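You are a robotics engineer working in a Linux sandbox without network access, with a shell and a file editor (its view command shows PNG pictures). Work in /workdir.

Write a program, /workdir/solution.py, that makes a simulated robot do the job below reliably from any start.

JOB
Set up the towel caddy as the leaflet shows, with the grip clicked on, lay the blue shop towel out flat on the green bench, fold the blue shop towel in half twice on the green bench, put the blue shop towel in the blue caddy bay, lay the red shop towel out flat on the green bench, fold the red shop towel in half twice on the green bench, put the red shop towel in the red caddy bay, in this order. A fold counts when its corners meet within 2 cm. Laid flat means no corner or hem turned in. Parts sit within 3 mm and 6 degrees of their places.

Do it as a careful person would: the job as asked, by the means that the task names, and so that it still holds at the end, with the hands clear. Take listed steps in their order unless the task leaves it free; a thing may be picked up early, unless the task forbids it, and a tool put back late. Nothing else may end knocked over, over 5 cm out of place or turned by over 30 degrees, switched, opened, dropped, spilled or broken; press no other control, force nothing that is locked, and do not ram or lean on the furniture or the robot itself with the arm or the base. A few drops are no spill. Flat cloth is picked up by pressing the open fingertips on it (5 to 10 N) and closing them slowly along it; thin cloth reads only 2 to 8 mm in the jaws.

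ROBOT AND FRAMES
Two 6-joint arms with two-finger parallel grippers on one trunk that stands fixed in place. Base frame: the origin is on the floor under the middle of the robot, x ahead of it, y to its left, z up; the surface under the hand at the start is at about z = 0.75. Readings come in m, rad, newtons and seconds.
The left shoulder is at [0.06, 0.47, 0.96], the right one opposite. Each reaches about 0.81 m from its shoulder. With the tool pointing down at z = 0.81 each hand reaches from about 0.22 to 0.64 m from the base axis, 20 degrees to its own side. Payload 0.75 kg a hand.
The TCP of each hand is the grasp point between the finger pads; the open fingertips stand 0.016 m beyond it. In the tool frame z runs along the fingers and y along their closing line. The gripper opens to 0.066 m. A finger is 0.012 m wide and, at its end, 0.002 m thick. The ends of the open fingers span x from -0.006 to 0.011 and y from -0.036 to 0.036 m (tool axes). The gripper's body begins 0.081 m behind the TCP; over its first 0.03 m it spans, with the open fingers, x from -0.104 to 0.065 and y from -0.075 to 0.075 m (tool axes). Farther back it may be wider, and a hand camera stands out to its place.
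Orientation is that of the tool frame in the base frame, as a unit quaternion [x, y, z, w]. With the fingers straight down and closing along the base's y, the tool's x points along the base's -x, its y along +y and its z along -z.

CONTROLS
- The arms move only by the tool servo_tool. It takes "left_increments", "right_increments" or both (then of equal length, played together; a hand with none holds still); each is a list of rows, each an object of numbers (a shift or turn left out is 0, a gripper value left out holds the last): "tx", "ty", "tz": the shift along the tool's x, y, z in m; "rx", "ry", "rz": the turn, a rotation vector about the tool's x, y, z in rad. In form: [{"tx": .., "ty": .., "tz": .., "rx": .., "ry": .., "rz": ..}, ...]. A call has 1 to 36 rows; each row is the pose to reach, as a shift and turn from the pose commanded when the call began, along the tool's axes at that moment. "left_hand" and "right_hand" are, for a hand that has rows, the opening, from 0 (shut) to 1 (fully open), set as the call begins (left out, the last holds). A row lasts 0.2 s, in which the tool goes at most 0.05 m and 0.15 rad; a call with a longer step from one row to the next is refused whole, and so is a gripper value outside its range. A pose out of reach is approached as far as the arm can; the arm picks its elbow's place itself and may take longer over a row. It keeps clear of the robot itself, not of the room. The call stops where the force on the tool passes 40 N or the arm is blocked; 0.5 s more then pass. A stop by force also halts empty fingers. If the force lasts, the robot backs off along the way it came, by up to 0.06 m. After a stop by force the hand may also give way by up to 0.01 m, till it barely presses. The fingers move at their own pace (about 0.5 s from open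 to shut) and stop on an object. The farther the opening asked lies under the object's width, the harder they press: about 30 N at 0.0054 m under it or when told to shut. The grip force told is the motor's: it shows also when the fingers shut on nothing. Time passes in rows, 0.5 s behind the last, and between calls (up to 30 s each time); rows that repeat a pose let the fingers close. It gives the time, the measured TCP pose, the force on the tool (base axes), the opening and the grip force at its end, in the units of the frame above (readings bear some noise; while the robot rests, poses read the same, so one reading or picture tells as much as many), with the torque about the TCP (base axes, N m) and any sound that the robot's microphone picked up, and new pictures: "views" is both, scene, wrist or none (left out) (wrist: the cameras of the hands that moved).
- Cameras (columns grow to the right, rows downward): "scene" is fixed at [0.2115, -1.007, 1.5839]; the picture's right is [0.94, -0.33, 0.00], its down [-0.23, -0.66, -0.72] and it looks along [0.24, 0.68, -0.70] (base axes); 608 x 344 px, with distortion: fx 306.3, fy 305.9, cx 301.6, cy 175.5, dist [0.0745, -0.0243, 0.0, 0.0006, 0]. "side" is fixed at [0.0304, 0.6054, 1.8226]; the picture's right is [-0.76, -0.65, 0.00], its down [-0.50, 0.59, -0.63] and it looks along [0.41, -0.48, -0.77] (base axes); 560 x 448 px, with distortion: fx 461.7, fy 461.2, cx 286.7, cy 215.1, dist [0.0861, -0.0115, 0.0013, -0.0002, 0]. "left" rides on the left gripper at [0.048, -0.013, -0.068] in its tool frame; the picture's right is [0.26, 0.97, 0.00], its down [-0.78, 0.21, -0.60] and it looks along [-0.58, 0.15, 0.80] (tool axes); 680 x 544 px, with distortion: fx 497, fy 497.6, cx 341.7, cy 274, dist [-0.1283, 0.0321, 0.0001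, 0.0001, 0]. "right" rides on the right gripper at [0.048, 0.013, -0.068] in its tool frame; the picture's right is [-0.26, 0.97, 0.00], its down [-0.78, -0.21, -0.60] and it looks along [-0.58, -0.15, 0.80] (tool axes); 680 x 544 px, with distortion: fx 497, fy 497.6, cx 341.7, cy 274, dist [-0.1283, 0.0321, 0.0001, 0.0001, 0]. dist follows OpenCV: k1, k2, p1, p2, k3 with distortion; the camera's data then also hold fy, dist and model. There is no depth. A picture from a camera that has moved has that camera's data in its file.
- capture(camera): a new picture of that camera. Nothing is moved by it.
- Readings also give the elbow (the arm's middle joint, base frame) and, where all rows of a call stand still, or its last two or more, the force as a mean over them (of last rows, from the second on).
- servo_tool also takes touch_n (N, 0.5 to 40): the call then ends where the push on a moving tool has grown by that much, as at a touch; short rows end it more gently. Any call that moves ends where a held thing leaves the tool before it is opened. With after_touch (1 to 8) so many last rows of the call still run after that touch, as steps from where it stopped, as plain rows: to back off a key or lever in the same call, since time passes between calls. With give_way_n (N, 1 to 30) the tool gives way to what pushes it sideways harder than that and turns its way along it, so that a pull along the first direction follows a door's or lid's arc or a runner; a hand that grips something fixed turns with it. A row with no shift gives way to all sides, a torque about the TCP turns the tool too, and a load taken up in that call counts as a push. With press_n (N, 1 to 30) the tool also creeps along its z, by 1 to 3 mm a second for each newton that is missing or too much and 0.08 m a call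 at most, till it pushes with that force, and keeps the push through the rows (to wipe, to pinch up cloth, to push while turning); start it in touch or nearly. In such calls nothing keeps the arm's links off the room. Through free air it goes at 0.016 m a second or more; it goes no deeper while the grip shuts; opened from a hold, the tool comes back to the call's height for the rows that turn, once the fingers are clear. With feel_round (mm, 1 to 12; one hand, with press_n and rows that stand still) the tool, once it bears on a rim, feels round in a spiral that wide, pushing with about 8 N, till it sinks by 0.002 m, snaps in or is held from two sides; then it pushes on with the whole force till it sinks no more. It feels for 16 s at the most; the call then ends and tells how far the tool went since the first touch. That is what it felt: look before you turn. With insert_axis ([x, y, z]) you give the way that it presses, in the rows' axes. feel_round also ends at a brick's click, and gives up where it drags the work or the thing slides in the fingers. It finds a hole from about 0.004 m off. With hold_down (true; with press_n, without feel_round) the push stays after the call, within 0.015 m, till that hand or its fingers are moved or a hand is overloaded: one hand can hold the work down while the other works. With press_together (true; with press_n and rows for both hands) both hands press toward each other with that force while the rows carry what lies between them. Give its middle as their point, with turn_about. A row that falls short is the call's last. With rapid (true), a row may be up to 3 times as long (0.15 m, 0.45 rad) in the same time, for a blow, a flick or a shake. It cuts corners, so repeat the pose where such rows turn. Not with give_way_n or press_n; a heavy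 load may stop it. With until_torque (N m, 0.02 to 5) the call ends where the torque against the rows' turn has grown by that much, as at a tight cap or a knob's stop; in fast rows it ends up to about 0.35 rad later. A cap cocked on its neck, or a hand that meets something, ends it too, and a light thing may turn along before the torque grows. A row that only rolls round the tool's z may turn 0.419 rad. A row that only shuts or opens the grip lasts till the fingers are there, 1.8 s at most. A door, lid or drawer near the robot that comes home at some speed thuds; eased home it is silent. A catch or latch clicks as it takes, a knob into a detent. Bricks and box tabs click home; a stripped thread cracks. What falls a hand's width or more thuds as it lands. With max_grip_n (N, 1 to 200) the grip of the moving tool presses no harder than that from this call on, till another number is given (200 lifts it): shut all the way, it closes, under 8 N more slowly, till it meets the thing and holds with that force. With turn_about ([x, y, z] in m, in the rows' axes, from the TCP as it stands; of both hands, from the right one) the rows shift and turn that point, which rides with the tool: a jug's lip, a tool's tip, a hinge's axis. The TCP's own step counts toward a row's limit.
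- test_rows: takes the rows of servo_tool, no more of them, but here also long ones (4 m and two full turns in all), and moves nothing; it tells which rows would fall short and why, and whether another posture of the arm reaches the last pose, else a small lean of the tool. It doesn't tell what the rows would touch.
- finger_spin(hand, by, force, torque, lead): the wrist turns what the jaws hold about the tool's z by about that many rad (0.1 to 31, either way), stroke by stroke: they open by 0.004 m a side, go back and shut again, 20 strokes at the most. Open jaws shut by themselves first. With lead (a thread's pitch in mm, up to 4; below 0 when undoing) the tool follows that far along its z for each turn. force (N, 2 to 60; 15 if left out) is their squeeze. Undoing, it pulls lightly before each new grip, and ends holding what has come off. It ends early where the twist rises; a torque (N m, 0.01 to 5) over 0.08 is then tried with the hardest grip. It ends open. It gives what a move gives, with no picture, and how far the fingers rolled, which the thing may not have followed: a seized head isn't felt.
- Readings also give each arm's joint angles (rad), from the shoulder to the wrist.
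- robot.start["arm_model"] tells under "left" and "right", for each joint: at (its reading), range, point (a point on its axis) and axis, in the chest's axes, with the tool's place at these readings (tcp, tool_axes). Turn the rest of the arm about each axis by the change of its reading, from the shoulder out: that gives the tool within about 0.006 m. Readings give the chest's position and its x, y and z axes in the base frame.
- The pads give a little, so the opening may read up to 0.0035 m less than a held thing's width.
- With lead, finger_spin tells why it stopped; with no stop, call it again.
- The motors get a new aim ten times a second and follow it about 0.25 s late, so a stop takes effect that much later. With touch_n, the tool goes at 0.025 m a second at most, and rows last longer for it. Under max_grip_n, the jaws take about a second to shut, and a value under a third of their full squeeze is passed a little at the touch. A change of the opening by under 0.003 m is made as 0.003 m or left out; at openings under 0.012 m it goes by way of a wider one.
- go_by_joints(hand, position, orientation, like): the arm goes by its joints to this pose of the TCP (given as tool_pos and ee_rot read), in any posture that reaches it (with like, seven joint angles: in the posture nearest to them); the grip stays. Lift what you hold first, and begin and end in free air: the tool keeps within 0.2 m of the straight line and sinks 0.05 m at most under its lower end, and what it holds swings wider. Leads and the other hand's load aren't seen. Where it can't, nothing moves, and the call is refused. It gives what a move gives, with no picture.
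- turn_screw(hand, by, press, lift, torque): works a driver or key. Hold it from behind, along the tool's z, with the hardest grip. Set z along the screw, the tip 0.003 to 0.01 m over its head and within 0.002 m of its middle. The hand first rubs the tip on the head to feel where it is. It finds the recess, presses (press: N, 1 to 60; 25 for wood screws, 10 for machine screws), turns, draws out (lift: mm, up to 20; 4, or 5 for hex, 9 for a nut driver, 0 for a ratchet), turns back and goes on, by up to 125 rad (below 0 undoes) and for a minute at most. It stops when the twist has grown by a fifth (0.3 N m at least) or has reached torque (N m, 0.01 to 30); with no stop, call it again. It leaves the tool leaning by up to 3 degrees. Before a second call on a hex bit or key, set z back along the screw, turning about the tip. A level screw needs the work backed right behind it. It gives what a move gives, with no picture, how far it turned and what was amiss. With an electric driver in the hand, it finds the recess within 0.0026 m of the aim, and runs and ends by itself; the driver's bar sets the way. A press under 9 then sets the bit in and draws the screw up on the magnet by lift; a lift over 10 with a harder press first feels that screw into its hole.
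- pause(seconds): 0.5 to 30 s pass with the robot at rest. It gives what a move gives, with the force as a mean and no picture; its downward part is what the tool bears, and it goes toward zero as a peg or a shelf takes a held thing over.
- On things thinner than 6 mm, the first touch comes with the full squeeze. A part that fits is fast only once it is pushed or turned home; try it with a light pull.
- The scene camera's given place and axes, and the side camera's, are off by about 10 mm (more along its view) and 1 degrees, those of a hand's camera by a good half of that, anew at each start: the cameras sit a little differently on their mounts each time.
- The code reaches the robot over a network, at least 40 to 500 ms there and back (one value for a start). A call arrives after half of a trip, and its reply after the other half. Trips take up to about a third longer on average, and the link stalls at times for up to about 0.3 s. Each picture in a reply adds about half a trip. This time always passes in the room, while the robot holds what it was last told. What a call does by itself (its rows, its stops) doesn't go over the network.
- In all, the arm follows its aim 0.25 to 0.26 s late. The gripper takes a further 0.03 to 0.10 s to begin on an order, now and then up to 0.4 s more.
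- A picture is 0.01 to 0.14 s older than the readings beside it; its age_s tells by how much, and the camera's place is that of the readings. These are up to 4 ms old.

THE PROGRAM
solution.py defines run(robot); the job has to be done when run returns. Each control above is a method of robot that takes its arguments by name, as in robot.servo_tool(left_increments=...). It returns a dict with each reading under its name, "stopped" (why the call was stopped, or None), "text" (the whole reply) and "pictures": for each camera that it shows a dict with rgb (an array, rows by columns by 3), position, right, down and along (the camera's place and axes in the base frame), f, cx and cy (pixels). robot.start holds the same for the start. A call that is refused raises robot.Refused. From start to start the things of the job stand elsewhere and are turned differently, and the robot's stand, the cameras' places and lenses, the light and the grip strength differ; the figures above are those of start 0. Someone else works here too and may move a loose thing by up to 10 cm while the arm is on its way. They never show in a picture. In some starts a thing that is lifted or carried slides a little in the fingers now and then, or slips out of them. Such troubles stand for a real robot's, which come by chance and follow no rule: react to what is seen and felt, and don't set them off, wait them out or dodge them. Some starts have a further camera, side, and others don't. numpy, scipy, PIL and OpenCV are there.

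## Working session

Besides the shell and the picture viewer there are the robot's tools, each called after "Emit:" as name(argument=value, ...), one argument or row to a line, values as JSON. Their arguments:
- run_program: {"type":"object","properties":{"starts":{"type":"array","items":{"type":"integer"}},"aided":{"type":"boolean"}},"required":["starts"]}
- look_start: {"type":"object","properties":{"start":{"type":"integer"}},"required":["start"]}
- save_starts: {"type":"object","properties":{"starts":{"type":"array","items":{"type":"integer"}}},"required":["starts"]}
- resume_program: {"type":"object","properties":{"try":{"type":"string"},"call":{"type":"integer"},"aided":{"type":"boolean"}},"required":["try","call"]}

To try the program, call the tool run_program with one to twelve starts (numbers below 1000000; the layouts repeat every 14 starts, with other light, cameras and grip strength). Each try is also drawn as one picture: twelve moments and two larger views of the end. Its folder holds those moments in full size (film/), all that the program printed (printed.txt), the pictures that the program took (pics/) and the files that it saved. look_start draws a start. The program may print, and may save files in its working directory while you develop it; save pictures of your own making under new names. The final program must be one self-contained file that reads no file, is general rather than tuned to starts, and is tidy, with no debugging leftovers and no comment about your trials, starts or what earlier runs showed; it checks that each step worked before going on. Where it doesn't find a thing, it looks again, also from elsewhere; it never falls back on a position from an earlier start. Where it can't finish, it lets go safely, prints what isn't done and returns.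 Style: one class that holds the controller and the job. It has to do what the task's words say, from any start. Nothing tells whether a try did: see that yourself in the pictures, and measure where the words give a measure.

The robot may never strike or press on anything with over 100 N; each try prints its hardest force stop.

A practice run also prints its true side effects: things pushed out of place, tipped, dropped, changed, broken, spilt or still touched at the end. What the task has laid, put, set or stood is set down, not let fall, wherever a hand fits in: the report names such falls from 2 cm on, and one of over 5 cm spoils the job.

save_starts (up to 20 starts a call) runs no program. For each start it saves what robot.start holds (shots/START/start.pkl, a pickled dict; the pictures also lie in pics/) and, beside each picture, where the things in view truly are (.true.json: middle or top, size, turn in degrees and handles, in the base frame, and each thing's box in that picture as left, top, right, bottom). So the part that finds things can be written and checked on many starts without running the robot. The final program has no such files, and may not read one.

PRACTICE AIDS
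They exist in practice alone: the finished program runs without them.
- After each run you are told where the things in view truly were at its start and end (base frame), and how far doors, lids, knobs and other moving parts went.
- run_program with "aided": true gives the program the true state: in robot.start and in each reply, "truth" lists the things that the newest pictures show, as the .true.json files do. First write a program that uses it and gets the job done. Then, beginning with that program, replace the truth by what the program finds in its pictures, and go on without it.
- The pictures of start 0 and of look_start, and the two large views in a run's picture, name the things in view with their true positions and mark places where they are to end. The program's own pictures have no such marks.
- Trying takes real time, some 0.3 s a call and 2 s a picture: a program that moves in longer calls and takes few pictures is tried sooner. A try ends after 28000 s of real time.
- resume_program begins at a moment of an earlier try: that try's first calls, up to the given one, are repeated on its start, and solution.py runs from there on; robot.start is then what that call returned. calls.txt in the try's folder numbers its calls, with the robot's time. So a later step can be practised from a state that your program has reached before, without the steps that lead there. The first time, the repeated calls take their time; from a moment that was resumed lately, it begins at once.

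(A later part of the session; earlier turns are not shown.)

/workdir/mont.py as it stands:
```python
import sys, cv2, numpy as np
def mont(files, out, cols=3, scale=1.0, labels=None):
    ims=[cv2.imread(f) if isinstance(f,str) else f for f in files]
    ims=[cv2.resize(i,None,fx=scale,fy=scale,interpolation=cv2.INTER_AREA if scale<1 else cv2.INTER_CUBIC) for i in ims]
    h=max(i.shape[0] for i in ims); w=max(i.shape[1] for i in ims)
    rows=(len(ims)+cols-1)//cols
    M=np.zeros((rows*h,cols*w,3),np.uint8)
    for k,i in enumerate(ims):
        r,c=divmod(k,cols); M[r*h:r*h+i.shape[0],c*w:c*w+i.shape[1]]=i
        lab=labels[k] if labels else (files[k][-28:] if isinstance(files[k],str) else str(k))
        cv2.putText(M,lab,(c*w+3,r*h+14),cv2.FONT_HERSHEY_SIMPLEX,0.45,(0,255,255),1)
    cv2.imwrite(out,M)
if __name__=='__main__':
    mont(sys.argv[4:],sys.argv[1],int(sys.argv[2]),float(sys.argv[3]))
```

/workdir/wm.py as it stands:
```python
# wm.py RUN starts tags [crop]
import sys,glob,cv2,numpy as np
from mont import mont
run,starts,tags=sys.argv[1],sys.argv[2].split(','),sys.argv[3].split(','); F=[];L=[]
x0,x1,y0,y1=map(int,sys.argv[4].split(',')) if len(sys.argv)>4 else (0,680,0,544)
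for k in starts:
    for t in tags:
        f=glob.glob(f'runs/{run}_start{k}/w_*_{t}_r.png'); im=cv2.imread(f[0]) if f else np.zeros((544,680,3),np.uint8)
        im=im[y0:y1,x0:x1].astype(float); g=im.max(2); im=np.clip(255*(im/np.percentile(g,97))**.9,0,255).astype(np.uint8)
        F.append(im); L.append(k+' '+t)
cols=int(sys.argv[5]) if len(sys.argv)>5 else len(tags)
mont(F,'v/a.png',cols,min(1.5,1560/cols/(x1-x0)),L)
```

```bash
cd /workdir; grep -h LEVEL runs/077_start209/log.txt runs/077_start210/log.txt | sed 's/, /,/g' | cut -c1-200; for d in runs/077_*; do echo $d; grep -h TRIAL $d/log.txt | sed -E 's/.*TRIAL //; s/, /,/g'; done; python3 wm.py 077 209,210,211,212,213,214 Lm,L0,Lp,fast,fast11,steep 180,580,170,450 6 && cp v/a.png v/a1.png && python3 wm.py 077 215,216,217,218,219,220 Lm,L0,Lp,fast,fast11,steep 180,580,170,450 6 && cp v/a.png v/a2.png
```

```text
[239 424s] LEVEL 3 rms 0.15 t [-20,-2,11,19,46,17,4,-3,-21] z [39,29,32,36,43,32,30,32,36] tq [110,42,-45,-75,-75,-41,20,68,88] F [23,25,8,8,11,26,26,24,26]
[262 454s] LEVEL 1 rms 0.19 t [-27,-4,9,21,49,25,8,-6,-25] z [33,30,30,33,45,37,32,32,39] tq [61,6,-44,-65,-69,-39,18,84,103] F [23,8,9,9,10,25,25,23,24]
[285 484s] LEVEL 10 rms 0.16 t [-24,-2,12,27,33,25,7,-6,-26] z [40,35,31,35,34,33,30,31,38] tq [106,10,-43,-74,-153,-33,33,90,104] F [25,8,9,8,29,24,24,24,26]
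[308 514s] LEVEL 2 rms 0.18 t [-27,-9,9,25,48,22,3,-8,-28] z [38,37,32,37,46,34,29,31,40] tq [60,2,-47,-82,-88,-37,27,85,94] F [22,8,10,10,11,24,24,23,25]
[331 545s] LEVEL 4 rms 0.14 t [-24,-6,6,24,44,15,7,-7,-27] z [37,34,31,35,42,30,29,30,37] tq [113,11,-36,-80,-84,-41,6,85,95] F [24,6,9,12,11,27,25,26,26]
[354 575s] LEVEL -32 rms 0.14 t [-38,-22,-5,20,47,18,-5,-28,-40] z [20,19,25,35,46,33,26,21,22] tq [85,-69,-76,-91,-75,-50,-43,30,86] F [23,8,10,12,12,26,24,23,23]
[241 353s] LEVEL -1 rms 0.12 t [-26,-3,7,21,43,15,2,-9,-30] z [29,26,26,30,37,26,23,26,32] tq [117,4,-49,-81,-78,-45,35,77,90] F [22,8,10,9,10,24,23,24,25]
[264 376s] LEVEL -1 rms 0.16 t [-25,-8,6,22,48,19,2,-6,-27] z [28,28,27,31,38,26,23,25,30] tq [64,-3,-41,-74,-79,-39,31,76,85] F [24,7,9,11,12,22,23,24,23]
[287 398s] LEVEL 1 rms 0.1 t [-25,-8,10,11,48,17,3,-8,-29] z [32,29,29,26,40,29,26,27,33] tq [129,6,-46,-105,-79,-32,23,79,93] F [23,7,7,26,10,21,22,23,24]
[310 421s] LEVEL 0 rms 0.14 t [-26,-6,8,22,47,19,3,-6,-31] z [31,28,28,32,40,29,24,25,35] tq [107,9,-42,-69,-74,-82,11,82,84] F [23,8,9,10,11,23,22,23,24]
[333 444s] LEVEL -4 rms 0.13 t [-27,-4,6,24,30,23,1,-6,-32] z [32,29,29,33,35,34,26,28,33] tq [91,1,-38,-53,-154,-43,31,75,93] F [23,7,8,9,28,26,23,23,27]
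[356 467s] LEVEL -33 rms 0.1 t [-37,-25,-8,13,43,15,-11,-29,-38] z [13,15,20,28,36,25,19,14,15] tq [28,-59,-73,-78,-78,-40,-45,7,69] F [24,8,8,9,11,25,22,23,25]
runs/077_start209
steep 0 t0 3 Fz 15.8 gap [3,3,10,-8] [3,3,8,-6] w 0.0184 None draw [-5,-6] [16,17]
L0 3 t0 1 Fz 21.7 gap [1,3,1,-6] [2,3,1,-8] w 0.019 None draw [-13,-13] [14,14]
Lp -3 t0 10 Fz 22.1 gap [2,4,6,0] [1,3,5,0] w 0.0194 None draw [-7,-6] [14,15]
Lm 6 t0 2 Fz 19.9 gap [3,3,4,-15] [4,3,4,-17] w 0.0184 None draw [-9,-12] [3,6]
fast11 -6 t0 4 Fz 22.4 gap [2,3,9,-6] [2,3,5,-10] w 0.019 None draw [0,0] [11,12]
fast 8 t0 -32 Fz 20.4 gap [2,3,3,-16] [3,3,1,-16] w 0.0187 None draw [-8,-8] [6,6]
runs/077_start210
L0 0 t0 -1 Fz 21.6 gap [2,2,6,-6] [4,3,7,-6] w 0.0182 None draw [-11,-11] [21,20]
Lp 3 t0 -1 Fz 21.7 gap [1,3,4,-3] [-1,2,3,1] w 0.0181 None draw [-3,-11] [8,9]
Lm -3 t0 1 Fz 22.5 gap [2,3,4,-13] [3,3,4,-9] w 0.0186 None draw [-9,-7] [13,14]
fast11 6 t0 0 Fz 22.1 gap [1,2,4,-5] [2,2,1,-5] w 0.0183 None draw [-12,-12] [4,4]
fast -6 t0 -4 Fz 23.1 gap [2,3,6,-7] [4,3,4,-9] w 0.0185 None draw [0,1] [17,17]
steep 8 t0 -33 Fz 15.4 gap [2,3,2,-14] [3,3,4,-14] w 0.0172 None draw [-11,-12] [1,1]
runs/077_start211
Lp 0 t0 1 Fz 22.3 gap [1,3,3,-3] [0,2,0,2] w 0.0194 None draw [1,-7] [13,13]
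Lm 3 t0 2 Fz 20.1 gap [1,2,2,-12] [3,2,3,-18] w 0.0187 None draw [-8,-8] [8,14]
fast11 -3 t0 -1 Fz 20.9 gap [1,3,4,-5] [2,2,4,-9] w 0.0187 None draw [-1,-1] [9,12]
fast 6 t0 3 Fz 19.5 gap [2,2,1,-5] [2,3,4,-7] w 0.0173 stopped in row 2 (right hand): the held thing left the tool; the commanded pose is now the measured one draw [-5,-6] [10,7]
steep -6 t0 -1 Fz 17.7 gap [2,3,7,-6] [4,3,11,-10] w 0.0173 None draw [3,4] [18,20]
L0 8 t0 0 Fz 18.9 gap [2,2,1,-9] [3,2,3,-14] w 0.0176 None draw [-7,-6] [7,7]
runs/077_start212
Lm 0 t0 2 Fz 20.7 gap [2,3,3,-15] [3,3,6,-14] w 0.0187 None draw [-10,-10] [17,17]
fast11 3 t0 -1 Fz 21.1 gap [1,3,8,-6] [2,3,9,-7] w 0.0187 None draw [-6,-9] [13,13]
fast -3 t0 3 Fz 21.7 gap [2,3,8,-9] [3,3,7,-8] w 0.0184 None draw [-1,-2] [13,14]
steep 6 t0 1 Fz 14.8 gap [2,3,5,-6] [2,3,5,-6] w 0.0189 None draw [-13,-13] [9,10]
L0 -6 t0 3 Fz 23.0 gap [2,3,5,-5] [2,3,5,-5] w 0.0191 None draw [1,1] [13,12]
Lp 8 t0 -34 Fz 19.9 gap [3,3,1,-8] [3,3,3,-10] w 0.0191 None draw [-7,-5] [3,3]
runs/077_start213
fast11 0 t0 -1 Fz 20.4 gap [2,3,4,-4] [2,3,4,-7] w 0.0174 None draw [-11,-11] [17,15]
fast 3 t0 3 Fz 19.9 gap [2,3,2,-4] [2,3,2,-4] w 0.02 None draw [-9,-10] [11,12]
steep -3 t0 4 Fz 18.4 gap [2,3,7,-5] [2,3,9,-11] w 0.0189 None draw [-4,-4] [17,15]
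L0 6 t0 2 Fz 19.1 gap [2,3,5,-4] [2,3,2,-3] w 0.02 None draw [-8,-11] [5,6]
Lp -6 t0 -2 Fz 24.2 gap [0,3,6,-3] [-1,3,5,-1] w 0.0196 None draw [1,1] [10,11]
Lm 8 t0 -12 Fz 19.7 gap [2,3,-1,-15] [3,3,3,-17] w 0.0181 None draw [-6,-5] [0,0]
runs/077_start214
fast 0 t0 1 Fz 20.5 gap [1,2,3,-7] [1,3,5,-4] w 0.0201 stopped in row 2 (right hand): the held thing left the tool; the commanded pose is now the measured one draw [-13,-13] [13,12]
steep 3 t0 -3 Fz 14.4 gap [2,2,7,-9] [1,3,4,-8] w 0.0198 None draw [-8,-8] [8,8]
L0 -3 t0 0 Fz 19.7 gap [2,2,5,-4] [2,2,2,-5] w 0.0201 None draw [1,0] [15,18]
Lp 6 t0 7 Fz 19.5 gap [3,3,5,-3] [2,2,6,0] w 0.0194 None draw [1,-6] [11,9]
Lm -6 t0 -1 Fz 19.2 gap [2,2,2,-18] [4,2,3,-17] w 0.019 None draw [0,0] [5,14]
fast11 8 t0 -30 Fz 19.3 gap [2,2,-1,-15] [3,2,2,-19] w 0.0198 None draw [-5,-5] [0,0]
runs/077_start215
steep 0 t0 -1 Fz 13.5 gap [2,2,7,-5] [2,2,5,-5] w 0.0188 None draw [-9,-11] [13,12]
L0 3 t0 3 Fz 19.3 gap [2,2,2,-5] [2,2,3,-7] w 0.0183 None draw [-14,-16] [8,9]
Lp -3 t0 -3 Fz 22.4 gap [2,2,3,2] [1,2,3,4] w 0.0196 None draw [-7,-6] [10,10]
Lm 6 t0 2 Fz 19.5 gap [2,2,-2,-13] [4,2,0,-13] w 0.0186 None draw [-14,-21] [7,9]
fast11 -6 t0 -3 Fz 19.8 gap [2,2,5,-4] [3,2,5,-5] w 0.0193 None draw [-2,-2] [11,14]
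fast 8 t0 -30 Fz 19.8 gap [2,2,2,-15] [2,2,1,-14] w 0.0195 None draw [-7,-6] [3,3]
runs/077_start216
L0 0 t0 1 Fz 21.8 gap [2,3,3,-5] [1,3,9,-7] w 0.0175 stopped in row 2 (right hand): the held thing left the tool; the commanded pose is now the measured one draw [-4,-6] [16,16]
Lp 3 t0 6 Fz 22.4 gap [2,4,8,-4] [2,3,5,-1] w 0.0187 None draw [0,-9] [9,10]
Lm -3 t0 0 Fz 23.2 gap [2,3,5,-13] [4,3,5,-19] w 0.0175 stopped in row 2 (right hand): the held thing left the tool; the commanded pose is now the measured one draw [-1,-1] [6,16]
fast11 6 t0 3 Fz 22.2 gap [0,3,0,-4] [1,3,1,-7] w 0.0195 None draw [-8,-10] [12,11]
fast -6 t0 5 Fz 22.4 gap [2,3,6,-2] [3,3,5,-3] w 0.0175 stopped in row 2 (right hand): the held thing left the tool; the commanded pose is now the measured one draw [-1,0] [15,16]
steep 8 t0 -4 Fz 14.1 gap [2,3,3,-9] [3,3,2,-8] w 0.0191 None draw [-8,-6] [9,9]
runs/077_start217
Lp 0 t0 -1 Fz 21.6 gap [1,2,8,1] [-1,2,3,-3] w 0.0178 None draw [-16,-4] [15,13]
Lm 3 t0 3 Fz 20.8 gap [2,3,1,-13] [4,3,5,-16] w 0.0188 None draw [-9,-10] [9,13]
fast11 -3 t0 1 Fz 22.9 gap [2,3,5,-5] [2,3,6,-6] w 0.0191 None draw [-2,-4] [17,16]
fast 6 t0 0 Fz 19.9 gap [1,3,3,-6] [1,3,6,-6] w 0.0172 stopped in row 1 (right hand): the held thing left the tool; the commanded pose is now the measured one draw [-10,-9] [7,7]
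steep -6 t0 2 Fz 16.8 gap [2,3,9,-5] [3,3,9,-3] w 0.0175 stopped in row 1 (right hand): the held thing left the tool; the commanded pose is now the measured one draw [1,0] [8,15]
L0 8 t0 -9 Fz 20.1 gap [1,3,1,-9] [2,3,5,-13] w 0.0175 None draw [-8,-9] [9,8]
runs/077_start218
Lm 0 t0 -4 Fz 21.0 gap [1,2,4,-16] [2,3,3,-13] w 0.0189 None draw [-8,-8] [15,15]
fast11 3 t0 -6 Fz 21.2 gap [1,2,3,-6] [3,2,1,-7] w 0.0192 None draw [-5,-5] [14,15]
fast -3 t0 -6 Fz 21.5 gap [2,3,4,-6] [4,3,6,-7] w 0.0178 None draw [1,0] [15,16]
steep 6 t0 -3 Fz 14.1 gap [1,2,2,-6] [2,3,5,-12] w 0.0189 None draw [-7,-9] [11,12]
L0 -6 t0 -1 Fz 23.2 gap [2,3,4,-4] [2,3,3,-6] w 0.0174 None draw [2,2] [16,22]
Lp 8 t0 -35 Fz 18.9 gap [1,2,-1,-4] [1,2,-1,-4] w 0.0192 None draw [-7,-7] [2,1]
runs/077_start219
fast11 0 t0 -13 Fz 21.1 gap [4,3,6,-11] [5,2,6,-14] w 0.0196 None draw [-5,-5] [15,14]
fast 3 t0 1 Fz 21.6 gap [2,3,2,-6] [3,3,5,-5] w 0.0175 stopped in row 1 (right hand): the held thing left the tool; the commanded pose is now the measured one draw [-12,-10] [10,10]
steep -3 t0 2 Fz 15.0 gap [3,3,6,-6] [4,4,5,-8] w 0.0177 None draw [-6,-5] [17,17]
L0 6 t0 7 Fz 19.6 gap [2,3,5,-5] [1,3,3,-5] w 0.0197 None draw [-7,-15] [8,8]
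Lp -6 t0 2 Fz 22.3 gap [2,4,9,-2] [0,3,7,0] w 0.019 None draw [1,-1] [14,14]
Lm 8 t0 -15 Fz 20.0 gap [2,4,2,-15] [5,3,4,-15] w 0.0185 None draw [-5,-4] [0,-1]
runs/077_start220
fast 0 t0 -1 Fz 22.5 gap [1,3,4,-7] [2,3,0,-8] w 0.0192 None draw [-9,-9] [14,14]
steep 3 t0 -3 Fz 14.8 gap [2,3,4,-8] [3,3,4,-12] w 0.0182 None draw [-11,-13] [11,14]
L0 -3 t0 -3 Fz 21.7 gap [2,3,5,-3] [3,3,3,-10] w 0.019 None draw [-4,-4] [16,18]
Lp 6 t0 3 Fz 19.9 gap [1,3,2,-1] [0,3,4,-5] w 0.019 None draw [0,-8] [8,8]
Lm -6 t0 -1 Fz 20.8 gap [2,3,6,-17] [4,3,3,-15] w 0.0192 None draw [0,0] [8,16]
fast11 8 t0 -35 Fz 20.1 gap [3,3,2,-13] [5,3,4,-19] w 0.0185 None draw [-5,-6] [0,0]
```

View /workdir/v/a1.png

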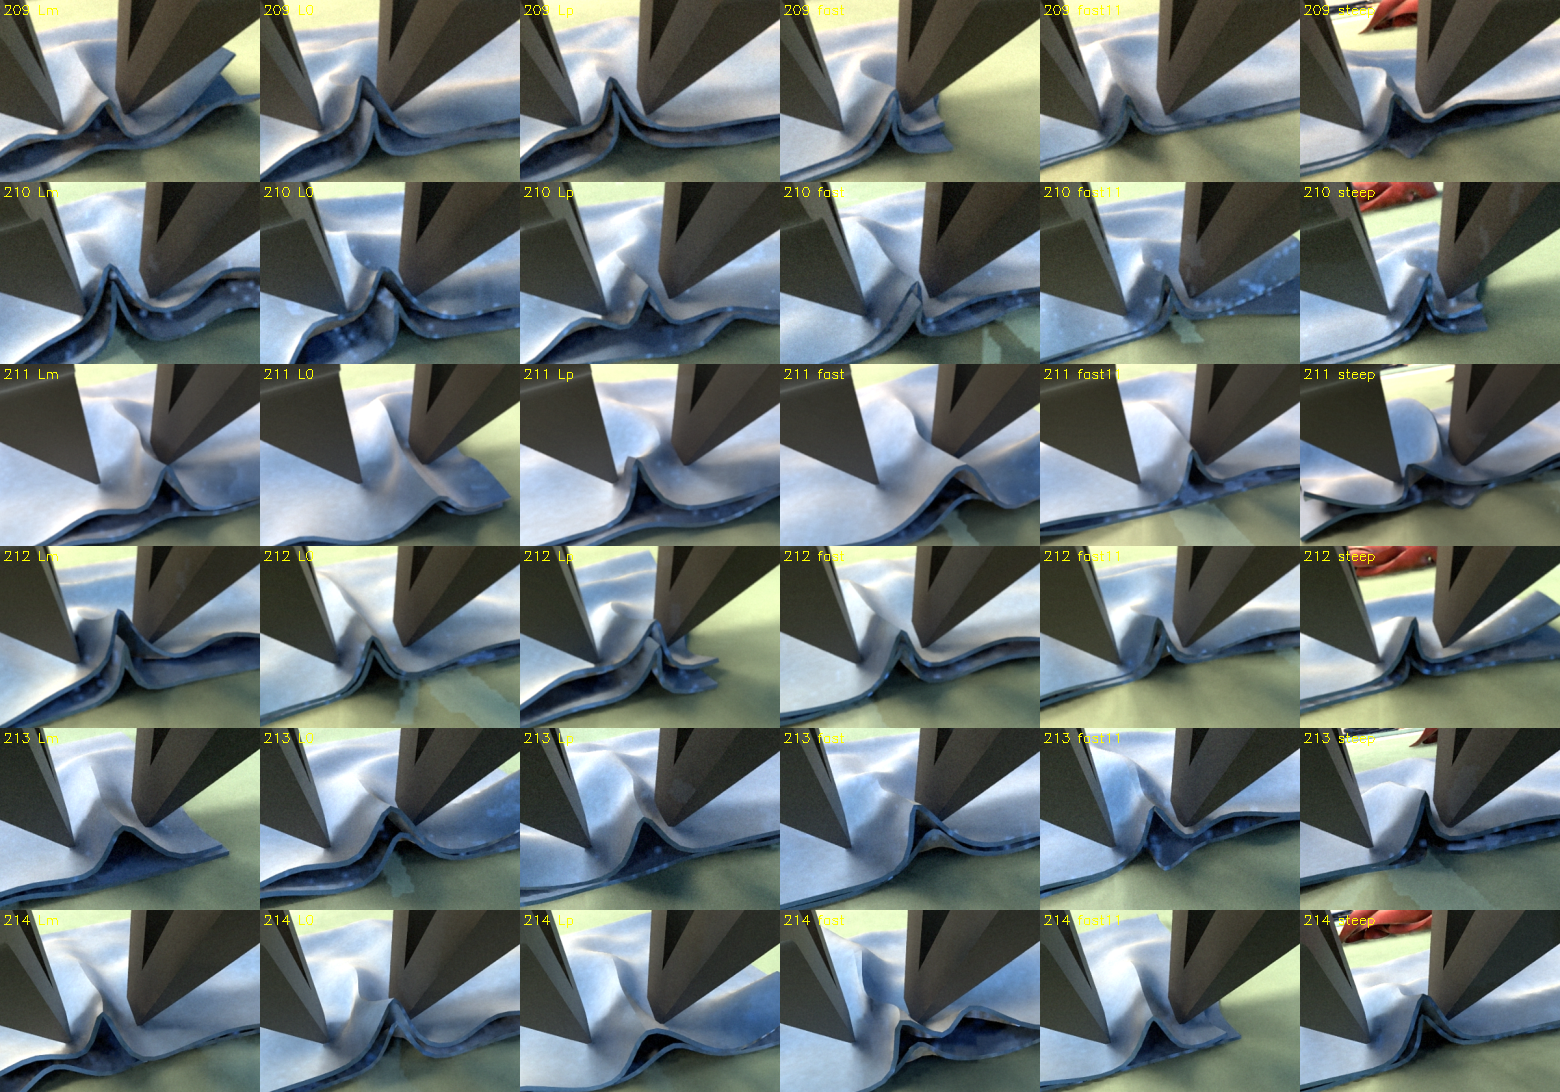

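View /workdir/v/a2.png

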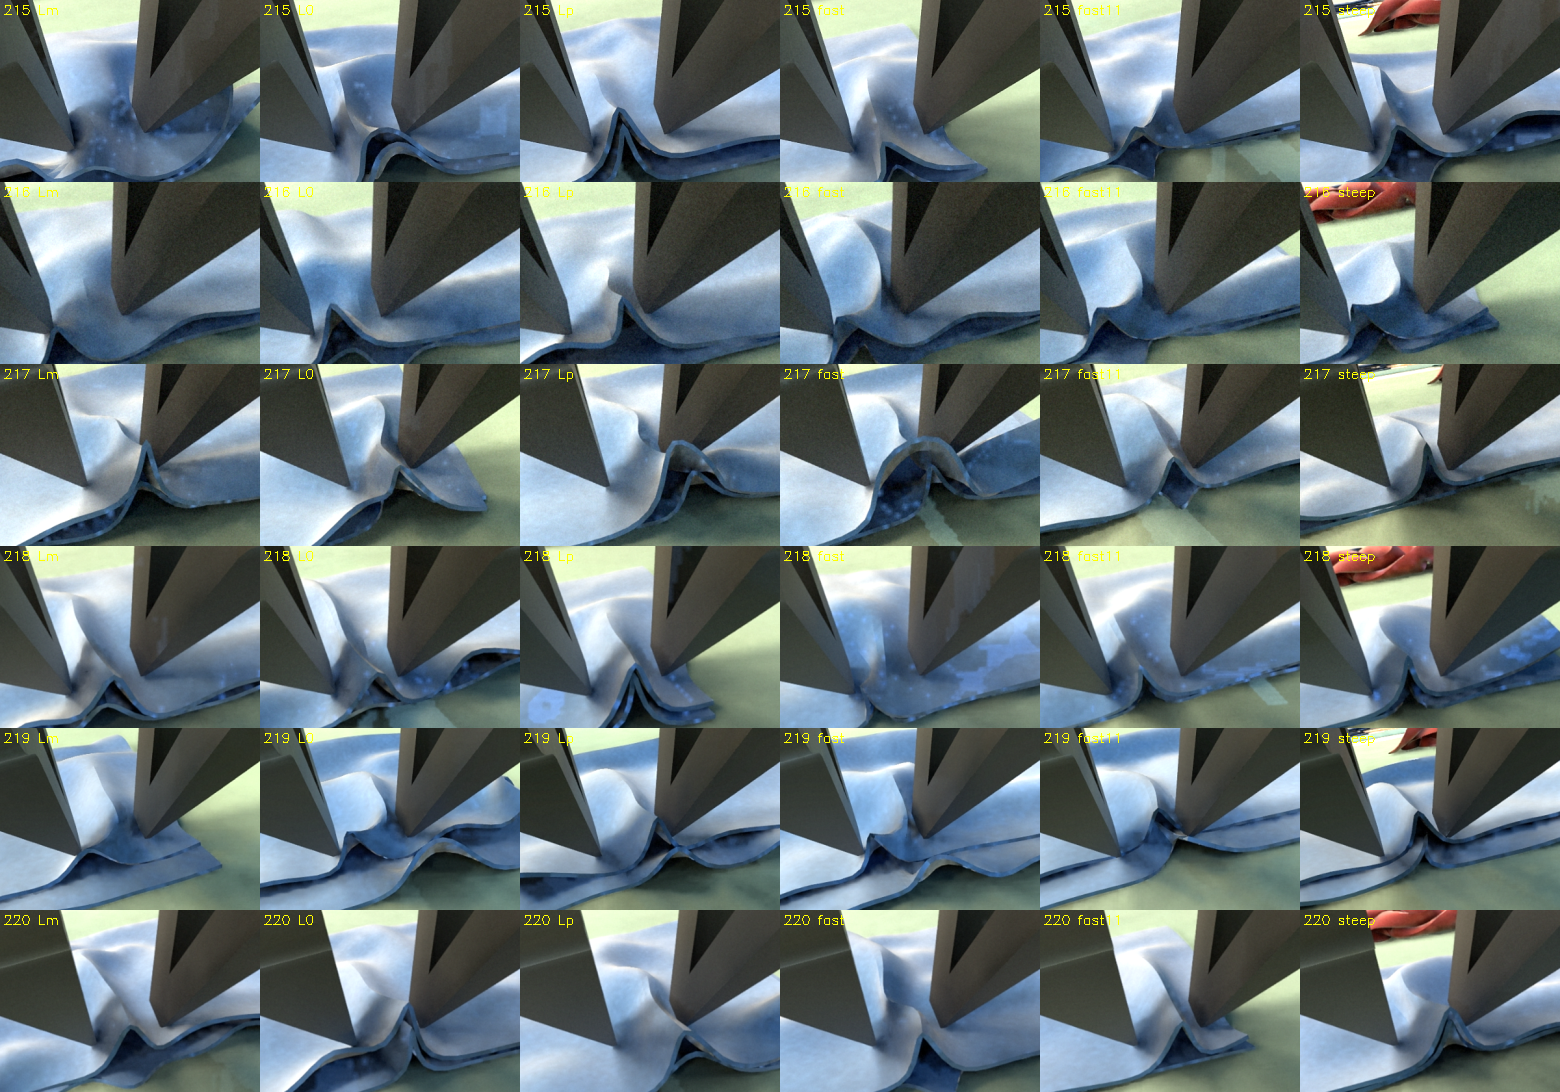

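```bash
cd /workdir
cat src/p5_caddy.py | sed -n 150,318p; cat src/p6_towel_vision.py
```

```text
        """The tool's pose that has the held part this far off its seat."""
        offset = (np.add(part.seat, (u, v, z)), turn([0, lean, 0]))
        return compose(compose(self.caddy, offset), invert(self.held))

    @staticmethod
    def silhouette(part, view, pose, margin):
        """The pixels that the part covers at this pose."""
        body = [(u * (part.thick / 2 + margin), side * (v + margin), z + margin * np.sign(z - 0.001))
                for v, z in part.outline for u in (-1, 1) for side in (-1, 1)]
        pixels = np.clip(project(view, compose(invert(pose), view.camera), body), -3000, 3000)
        return cv2.fillConvexPoly(np.zeros(view.rgb.shape[:2], np.uint8), cv2.convexHull(pixels.astype(np.int32)), 1) > 0

    def sight_held(self, part, view, bumped):
        """Brings the held part's pose in the tool frame up to date; a bumped clip may have swung between the pads."""
        def match(pose):
            inside = self.silhouette(part, view, pose, 0.0) & (view.masks["seen"] > 0)
            return 2 * (inside & coloured).sum() - inside.sum()

        guess = compose(view.tool, self.held)
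        coloured = cv2.morphologyEx(view.masks[part.colour], cv2.MORPH_CLOSE, np.ones((15, 15))) > 0
        if bumped and part.by_ends:
            best = max((compose(compose(view.tool, (PAD, turn([0, angle, 0]))), compose((-PAD, np.eye(3)), self.held))
                        for angle in np.linspace(0, 2.3 * part.lean, 21)), key=match)
            guess = best if match(best) > 1.15 * match(guess) else guess
        spread = np.where(self.play_of(part), [0.003] * 3 + [0.08] * 3, [0.0001] * 3 + [0.001] * 3)
        fit = self.resight_part(part, view, guess, spread, 48)
        self.log("held", fit and fit.share, fit and gap(placed(), compose(invert(compose(view.tool, self.held)), fit.pose)) * 1000)
        self.held = compose(invert(view.tool), fit.pose if fit and fit.share > 0.55 else guess)

    def carry_part(self, part, bumped):
        """Brings the held part over its seat, by way of a look at the caddy and at the part in the fingers."""
        u, v, z = compose(invert(self.caddy), compose(self.pose("right"), self.held))[0] - part.seat
        crossing = part.by_ends and (part.pause != 0 or u * part.seat[0] < -0.8 * part.seat[0] ** 2)
        over = max(z, (0.105 if crossing else RIM + 0.012) - part.seat[2], part.entry + 0.02)
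        self.move({"right": [self.part_at(part, u, v, over), self.part_at(part, part.pause, 0, over)]}, speed=0.15)
        view = self.look("right")
        self.sight_held(part, view, bumped)
        hidden = self.silhouette(part, view, compose(view.tool, self.held), 0.002)
        for mask in view.masks.values():
            mask[hidden] = 0
        before = self.caddy
        tracked = self.track_caddy(view)
        self.log("track", tracked, gap(before, self.caddy) * 1000)
        self.move({"right": [self.part_at(part, z=over), self.part_at(part, part.beside, 0, part.entry + 0.018, part.lean)]},
                  speed=0.1)
        self.move({"right": self.part_at(part, part.beside, 0, part.entry + 0.003, part.lean)}, speed=0.025)

    def insert_part(self, part, aside):
        """Feels the held part into its place: it sways across the caddy, slides along it and straightens up.

        Tells whether it went in.
        """
        beside, lean, push = part.beside, part.lean, part.feel
        rim, ledge = part.entry - 0.002, part.entry - part.notch - 0.0006
        keys = [(0, beside, 0, rim + 0.004, lean, 0), (3, beside, 0, rim, lean, 1)]
        keys += [(5 + 2 * k, beside, sway, rim, lean, 2) for k, sway in enumerate((0.002, -0.002, 0.0013, -0.001, 0))]
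        keys += [(15, beside, 0, ledge, lean, push), (21, -beside, 0, ledge, lean, push),
                 (26, -0.5 * beside, 0, ledge - 0.001, 0, push), (27, -0.4 * beside, 0, ledge - 0.001, 0, push),
                 (31, 0, 0, ledge - 0.008, 0, 1), (32, 0, 0, ledge - 0.008, 0, 1)]
        marks, *columns = zip(*keys)
        u, v, z, lean, push = (np.interp(np.arange(1, marks[-1] + 1), marks, column) for column in columns)
        path = [self.part_at(part, *row) for row in zip(u, v + aside, z, lean)]
        for rows in (slice(0, 15), slice(15, None)):
            stopped = self.follow({"right": path[rows]}, forces={"right": np.outer(push[rows], -UP)})
            short = self.pose("right")[0][2] - path[rows][-1][0][2]
            self.log("entered", stopped, short * 1000, self.state["right_contact_force"], self.width("right"))
            if stopped or short > (0.002 if rows.start else 0.004) or not self.holds(part):
                return False
        return True

    def press(self, force):
        """Pushes straight down with growing force, till something clicks. Tells whether it did."""
        (x, y, _), rotation = self.arms["right"].goal
        for push in range(4, force + 1, 4):
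            pose = (np.array([x, y, self.pose("right")[0][2] - 0.001]), rotation)
            stopped = self.follow({"right": [pose] * 2}, forces={"right": -push * UP})
            self.log("press", push, self.rel((fingertips_of(self.pose("right")), self.caddy[1]))[0], self.state["right_contact_force"])
            clicked = "heard" in self.state["text"]
            if stopped or clicked:
                break
        self.follow({"right": [self.pose("right")]})
        return clicked

    def push_home(self, part):
        """Pushes on the part's top with the shut fingers. Tells whether it clicked."""
        top = np.add(part.seat, (0, 0, part.outline[-1][1] + 0.004))
        pose = compose(self.caddy, fingertips_at(top, hand_down(0.0, part.pitch)))
        self.move({"right": at(self.pose("right")[0], top[2] + 0.04)})
        self.move({"right": raised(pose, 0.02)}, grip={"right": 0.0})
        self.move({"right": pose}, speed=0.06)
        return self.press(part.push)

    def settle_clip(self, part):
        """Rocks the clip between the loose fingers till it sinks into its notch, and pushes it home."""
        self.hold(["right"], grip={"right": (2 * part.outline[0][0] + 0.003) / JAW})
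        pose, across = self.pose("right"), self.caddy[1][:, 1]
        self.follow({"right": [(pose[0] + 0.001 * sway * across, pose[1])
                               for sway in (2, 4, 4, 1, -2, -4, -4, -1, 2, 2.5, 0, -1, 0)]})
        self.hold(["right"], grip={"right": 1.0})
        return self.push_home(part)

    def fit_part(self, part, bias):
        """Puts the held part in its place, trying from so far to the left of it on, and lets go of it.

        Tells whether it clicked.
        """
        for attempt, aside in enumerate(bias + 0.0015 * np.array([0, 0, -1, 1, -2, 2, -3, 3, -4, 4, -0.5, 0.5])):
            self.carry_part(part, attempt > 0)
            if not self.holds(part):
                return False
            if self.insert_part(part, aside):
                break
            self.move({"right": self.pose("right")[0] + 0.025 * UP}, speed=0.08)
        else:
            raise JobError(f"the {part.name} does not go into its place")
        self.move({"right": self.part_at(part, 0, aside, 0.005 if part.by_ends else 0.002)}, speed=0.05)
        if part.by_ends:
            return self.settle_clip(part)
        clicked = self.press(part.push)
        self.hold(["right"], grip={"right": (part.thick + 0.02) / JAW})
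        return clicked

    def check_seat(self, part):
        """Looks at the part's place. Tells whether the part is there, and how far it is off its seat (a six-vector).

        The divider may stand askew, with one end up on a wall.
        """
        self.move({"right": at(self.pose("right")[0], 0.15)}, grip={"right": max(self.arms["right"].opening, 0.1)})
        self.hold(["right"], grip={"right": 1.0})
        view = self.survey([part.view])[0]
        seat, spread = compose(self.caddy, placed(*part.seat)), [0.0003, 0.002, 0.002, 0.05, 0.005, 0.005]
        off, best = np.array([0, 0, 0.005, 0, 0, 0]), 0.55
        there = (self.colour_on(part, view, seat) or 0) > 0.55
        for roll in (0.0, -0.22, 0.22) if part is DIVIDER else (0.0,):
            guess = compose(seat, (abs(roll) * part.outline[0][0] * UP, turn([roll, 0, 0])))
            fit = self.sight_part(part, view, guess, spread, (16, 8, 5, 4)[roll == 0:], True)
            if fit and fit.share + abs(roll) * 0.7 > best and (self.colour_on(part, view, fit.pose) or 0) > 0.55:
                there, off, best = True, gap(placed(), compose(invert(seat), fit.pose)), fit.share + abs(roll) * 0.7
        self.log("seated", part.name, there, best, off * 1000)
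        return there, off

    def install(self, part):
        there, off = False, np.zeros(6)
        for attempt in range(6):
            askew = abs(off[3]) > 0.1
            pose = compose(self.caddy, nudge(placed(*part.seat), off if askew else np.r_[0.005 * UP, 0, 0, 0]))
            if there and part is GRIP:
                clicked = self.push_home(part)
            elif there and part.by_ends and attempt % 3:
                grasp = compose(pose, self.grasp_of(part))
                self.jump("right", raised(grasp, 0.08))
                self.move({"right": [raised(grasp, 0.03), grasp]}, speed=0.08)
                clicked = self.settle_clip(part)
            else:
                pose = pose if there else self.find_part(part)
                parked = np.abs(compose(invert(self.caddy), pose)[0] - SPARE_SLOT).max() < 0.006 and part is DIVIDER
                pose = compose(self.caddy, placed(*SPARE_SLOT)) if parked else pose
                clicked = self.pick_part(part, pose, there or parked) and self.fit_part(part, -0.005 * off[3] * askew)
                self.hold(["right"], grip={"right": min(1.0, (self.width("right") + 0.012) / JAW)})
            there, off = self.check_seat(part)
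            if there and (clicked if part is GRIP else abs(off[2]) < 0.0025 and abs(off[3]) < 0.05):
                return
        raise JobError(f"the {part.name} is not in its place")

    def set_up_caddy(self):
        for part in PARTS:
            self.install(part)
            self.mark(part)


    # ---------------------------------------------------------------- seeing a towel

    def views_of(self, place, distance=0.42):
        """Views of a place on the bench from three sides; away from the middle, all by the nearer hand."""
        views = []
        for hand, slant in TOWEL_VIEWS:
            hand = hand if abs(place[1] - WORK[1]) < 0.13 else HANDS[int(place[1] < 0)]
            self.park(HANDS[hand == "left"])
            pose = self.vantage(hand, at(place, 0), distance, slant)
            if pose is not None and self.try_jump(hand, pose):
                if self.width(hand) < 0.06:
                    self.hold([hand], grip={hand: 1.0})
                views.append(self.look(hand))
        return views

    @staticmethod
    def votes_for(colour, view, points):
        """1 where the view shows cloth at the points, -1 where it shows the ground, else 0."""
        pixels = pixels_of(view, points)
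        seen, cloth, green, wood = (sample(view.masks[kind], pixels) for kind in ("seen", colour, "green", "wood"))
        return cv2.GaussianBlur(seen * (cloth - np.maximum(green, wood) * (1 - cloth)), (0, 0), 0.8)

    def outline_towel(self, colour, views, place, height=0.001):
        """The towel's footprint and its outline, anticlockwise in steps of a millimetre. None if there is none.

        A raised edge lies elsewhere in each view, a flat one doesn't; blur is that spread, in mm.
        """
        points = grid(np.subtract(place[:2], 0.3), np.add(place[:2], 0.3), 0.001, height)
        votes = np.array([self.votes_for(colour, view, points) for view in views])
        outer = (votes.max(0) > 0.3) & (points[..., 0] < 0.82) & (points[..., 1] < 0.53)
        inner = outer & (votes.min(0) > -0.3)
        most = cv2.morphologyEx((outer & (votes.mean(0) > 0.05)).astype(np.uint8), cv2.MORPH_OPEN, np.ones((3, 3)))
        contour = largest_contour(most)
        if cv2.contourArea(contour) < 8000:
            return None
        hidden = ndimage.binary_dilation(~np.any([sample(view.masks["seen"], pixels_of(view, points)) > 0.5
                                                  for view in views], 0), iterations=2)
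        hidden &= cv2.fillConvexPoly(np.zeros_like(most), cv2.convexHull(contour), 1) > 0
        contour, inner, outer = largest_contour(most | hidden), inner | hidden, outer | hidden
        most = cv2.drawContours(np.zeros_like(most), [contour], 0, 1, -1) > 0
        ring = ndimage.gaussian_filter1d(contour[:, 0, ::-1].astype(float), 1.2, axis=0, mode="wrap")
        lengths = np.r_[0, np.cumsum(np.linalg.norm(np.diff(ring, axis=0, append=ring[:1]), axis=1))]
        ring = np.transpose([np.interp(np.arange(lengths[-1] - 0.5), lengths[:-1], x, period=lengths[-1])
                             for x in ring.T])
        outward = unit(np.roll(ring, -4, 0) - np.roll(ring, 4, 0))[:, ::-1] * [1, -1]
        blur = sum(ndimage.map_coordinates((outer & ~inner).astype(np.float32), (ring + k * outward).T, order=1)
                   for k in range(-7, 8))
        outline = at(points[0, 0], 0) + 0.001 * np.c_[ring + 0.5 * outward, np.zeros(len(ring))]
        return SimpleNamespace(colour=colour, points=points, inner=inner & most, outer=outer, outline=outline,
                               ground=votes.min(0) < -0.5, blur=blur, area=most.sum() * 1e-6, centre=at(points[most].mean(0), 0))

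    def find_towel(self, colour, guess=None):
        """Looks for the towel, first where it is expected."""
        for place in ([] if guess is None else [guess]) + TOWEL_PLACES:
            for _ in range(3):
                views = self.views_of(place)
                towel = self.outline_towel(colour, views, place) if views else None
                if not towel:
                    break
                if np.linalg.norm(towel.centre[:2] - place[:2]) < 0.06 + max(0.0, 0.05 - towel.area):
                    return self.seen(towel, views)
                place = towel.centre
        raise JobError(f"the {colour} towel is not to be seen")

    def unmoved(self, towel, view, point):
        """Whether the view shows the towel round this point as it was mapped."""
        near = np.linalg.norm(towel.points[..., :2] - point[:2], axis=2) < 0.045
        votes = self.votes_for(towel.colour, view, towel.points)
        cloth = votes[near & ndimage.binary_erosion(towel.inner, iterations=4)]
        ground = votes[near & ~ndimage.binary_dilation(towel.outer, iterations=4)]
        self.log("unmoved", len(cloth), (cloth < -0.5).mean(), len(ground), (ground > 0.5).mean() if len(ground) else 0)
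        return (cloth < -0.5).sum() <= 0.12 * len(cloth) and (ground > 0.5).sum() <= 0.35 * len(ground) + 150

    @staticmethod
    def corners_of(towel, indices=None):
        """The outline's corners, or these points of it: their legs, and how unlike a flat corner of cloth they are."""
        def shifted(steps):
            return np.roll(towel.outline, -steps, 0)

        def covered(k, side, leg):
            """How far the outline leaves this leg outward, as it does where the leg runs under another layer."""
            run = towel.outline[(k + side * np.arange(15, 76)) % len(towel.blur)]
            return ((run - run[0]) @ np.cross(leg, side * UP)).max()

        ahead, behind = unit(shifted(22) - shifted(5)), unit(shifted(-22) - shifted(-5))
        sine = np.cross(ahead, behind)[:, 2]
        angle = np.arctan2(sine, (ahead * behind).sum(1)) % (2 * np.pi)
        tips = shifted(5) + ahead * (np.cross(shifted(-5) - shifted(5), behind)[:, 2] / np.maximum(sine, 0.3))[:, None]
        blunt = np.linalg.norm(tips - towel.outline, axis=1)
        tip_blur, leg_blur = (ndimage.uniform_filter1d(towel.blur, size, mode="wrap") for size in (13, 45))
        doubt = np.abs(angle - np.pi / 2) / 0.45 + np.maximum(blunt - 0.002, 0) / 0.003 + tip_blur / 4 + leg_blur / 4
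        if indices is None:
            indices = sorted(np.flatnonzero(doubt == ndimage.minimum_filter1d(doubt, 61, mode="wrap")), key=doubt.item)
        return [SimpleNamespace(index=k, point=towel.outline[k], legs={1: ahead[k], -1: behind[k]}, doubt=doubt[k],
                                inward=unit(ahead[k] + behind[k]),
                                covered={1: covered(k, 1, ahead[k]), -1: covered(k, -1, behind[k])}) for k in indices]

    @staticmethod
    def side_of(towel, start, end):
        """The outline from one of its points to another: its points, span, length and blur, and how it bulges."""
        indices = (start + np.arange((end - start) % len(towel.blur) + 1)) % len(towel.blur)
        points = towel.outline[indices]
        outward = np.cross(unit(points[-1] - points[0]), UP)
        return SimpleNamespace(points=points, span=np.linalg.norm(points[-1] - points[0]), length=0.001 * len(indices),
                               blur=towel.blur[indices].mean(), outward=outward, bulge=(points - points[0]) @ outward)

    def quad_of(self, towel):
        """The towel as a four-sided figure, anticlockwise: the corners where its sides would meet, how far the
        cloth falls short of each, and each side's span and bend."""
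        angle = np.radians(cv2.minAreaRect(towel.outline[:, :2].astype(np.float32))[2])
        tips = [int(np.argmax(towel.outline @ heading(angle + (k + 0.5) * np.pi / 2))) for k in range(4)]
        normals, offsets, bends = [], [], []
        for k in range(4):
            points = self.side_of(towel, tips[k], tips[k - 3]).points[:, :2]
            first, second = (np.median(points[int(a * len(points)):int(b * len(points)) + 1], 0)
                             for a, b in ((0.08, 0.4), (0.6, 0.92)))
            across = angle + (k + 1) * np.pi / 2
            normals.append(heading(across + np.clip(wrap(bearing(second - first) - np.pi / 2 - across), -0.5, 0.5))[:2])
            offsets.append(normals[k] @ (first + second) / 2)
            bends.append(np.percentile(np.abs(points @ normals[k] - offsets[k]), 90))
        corners = np.array([at(np.linalg.solve([normals[k - 1], normals[k]], [offsets[k - 1], offsets[k]]), 0)
                            for k in range(4)])
        inward = unit(towel.centre - corners)
        curls = np.array([((towel.outline - corner) @ way).min() for corner, way in zip(corners, inward)])
        return SimpleNamespace(corners=corners, curls=curls, bends=np.array(bends),
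                               sides=np.linalg.norm(np.roll(corners, -1, 0) - corners, axis=1))

    @staticmethod
    def span_of(towel, point, way):
        """How far the towel reaches this way from a point on it."""
        ahead, beside = ((towel.outline - point) @ axis for axis in (way, np.cross(UP, way)))
        return np.median(ahead[(ahead > 0) & (np.abs(beside) < 0.012)])

    def folds_of(self, towel):
        """How often the towel is neatly folded in half, as far as its outline tells. None if it lies otherwise."""
        quad = self.quad_of(towel)
        if quad.sides.min() > SIDE - 0.03 and towel.area > 0.895 * SIDE ** 2 and quad.bends.max() < 0.0125:
            return 0
        for folds, width in ((1, SIDE), (2, SIDE / 2)):
            if np.abs(np.sort(quad.sides) - [SIDE / 2 - 0.01, SIDE / 2 - 0.005, width, width]).max() < 0.022:
                return folds
        return None
```

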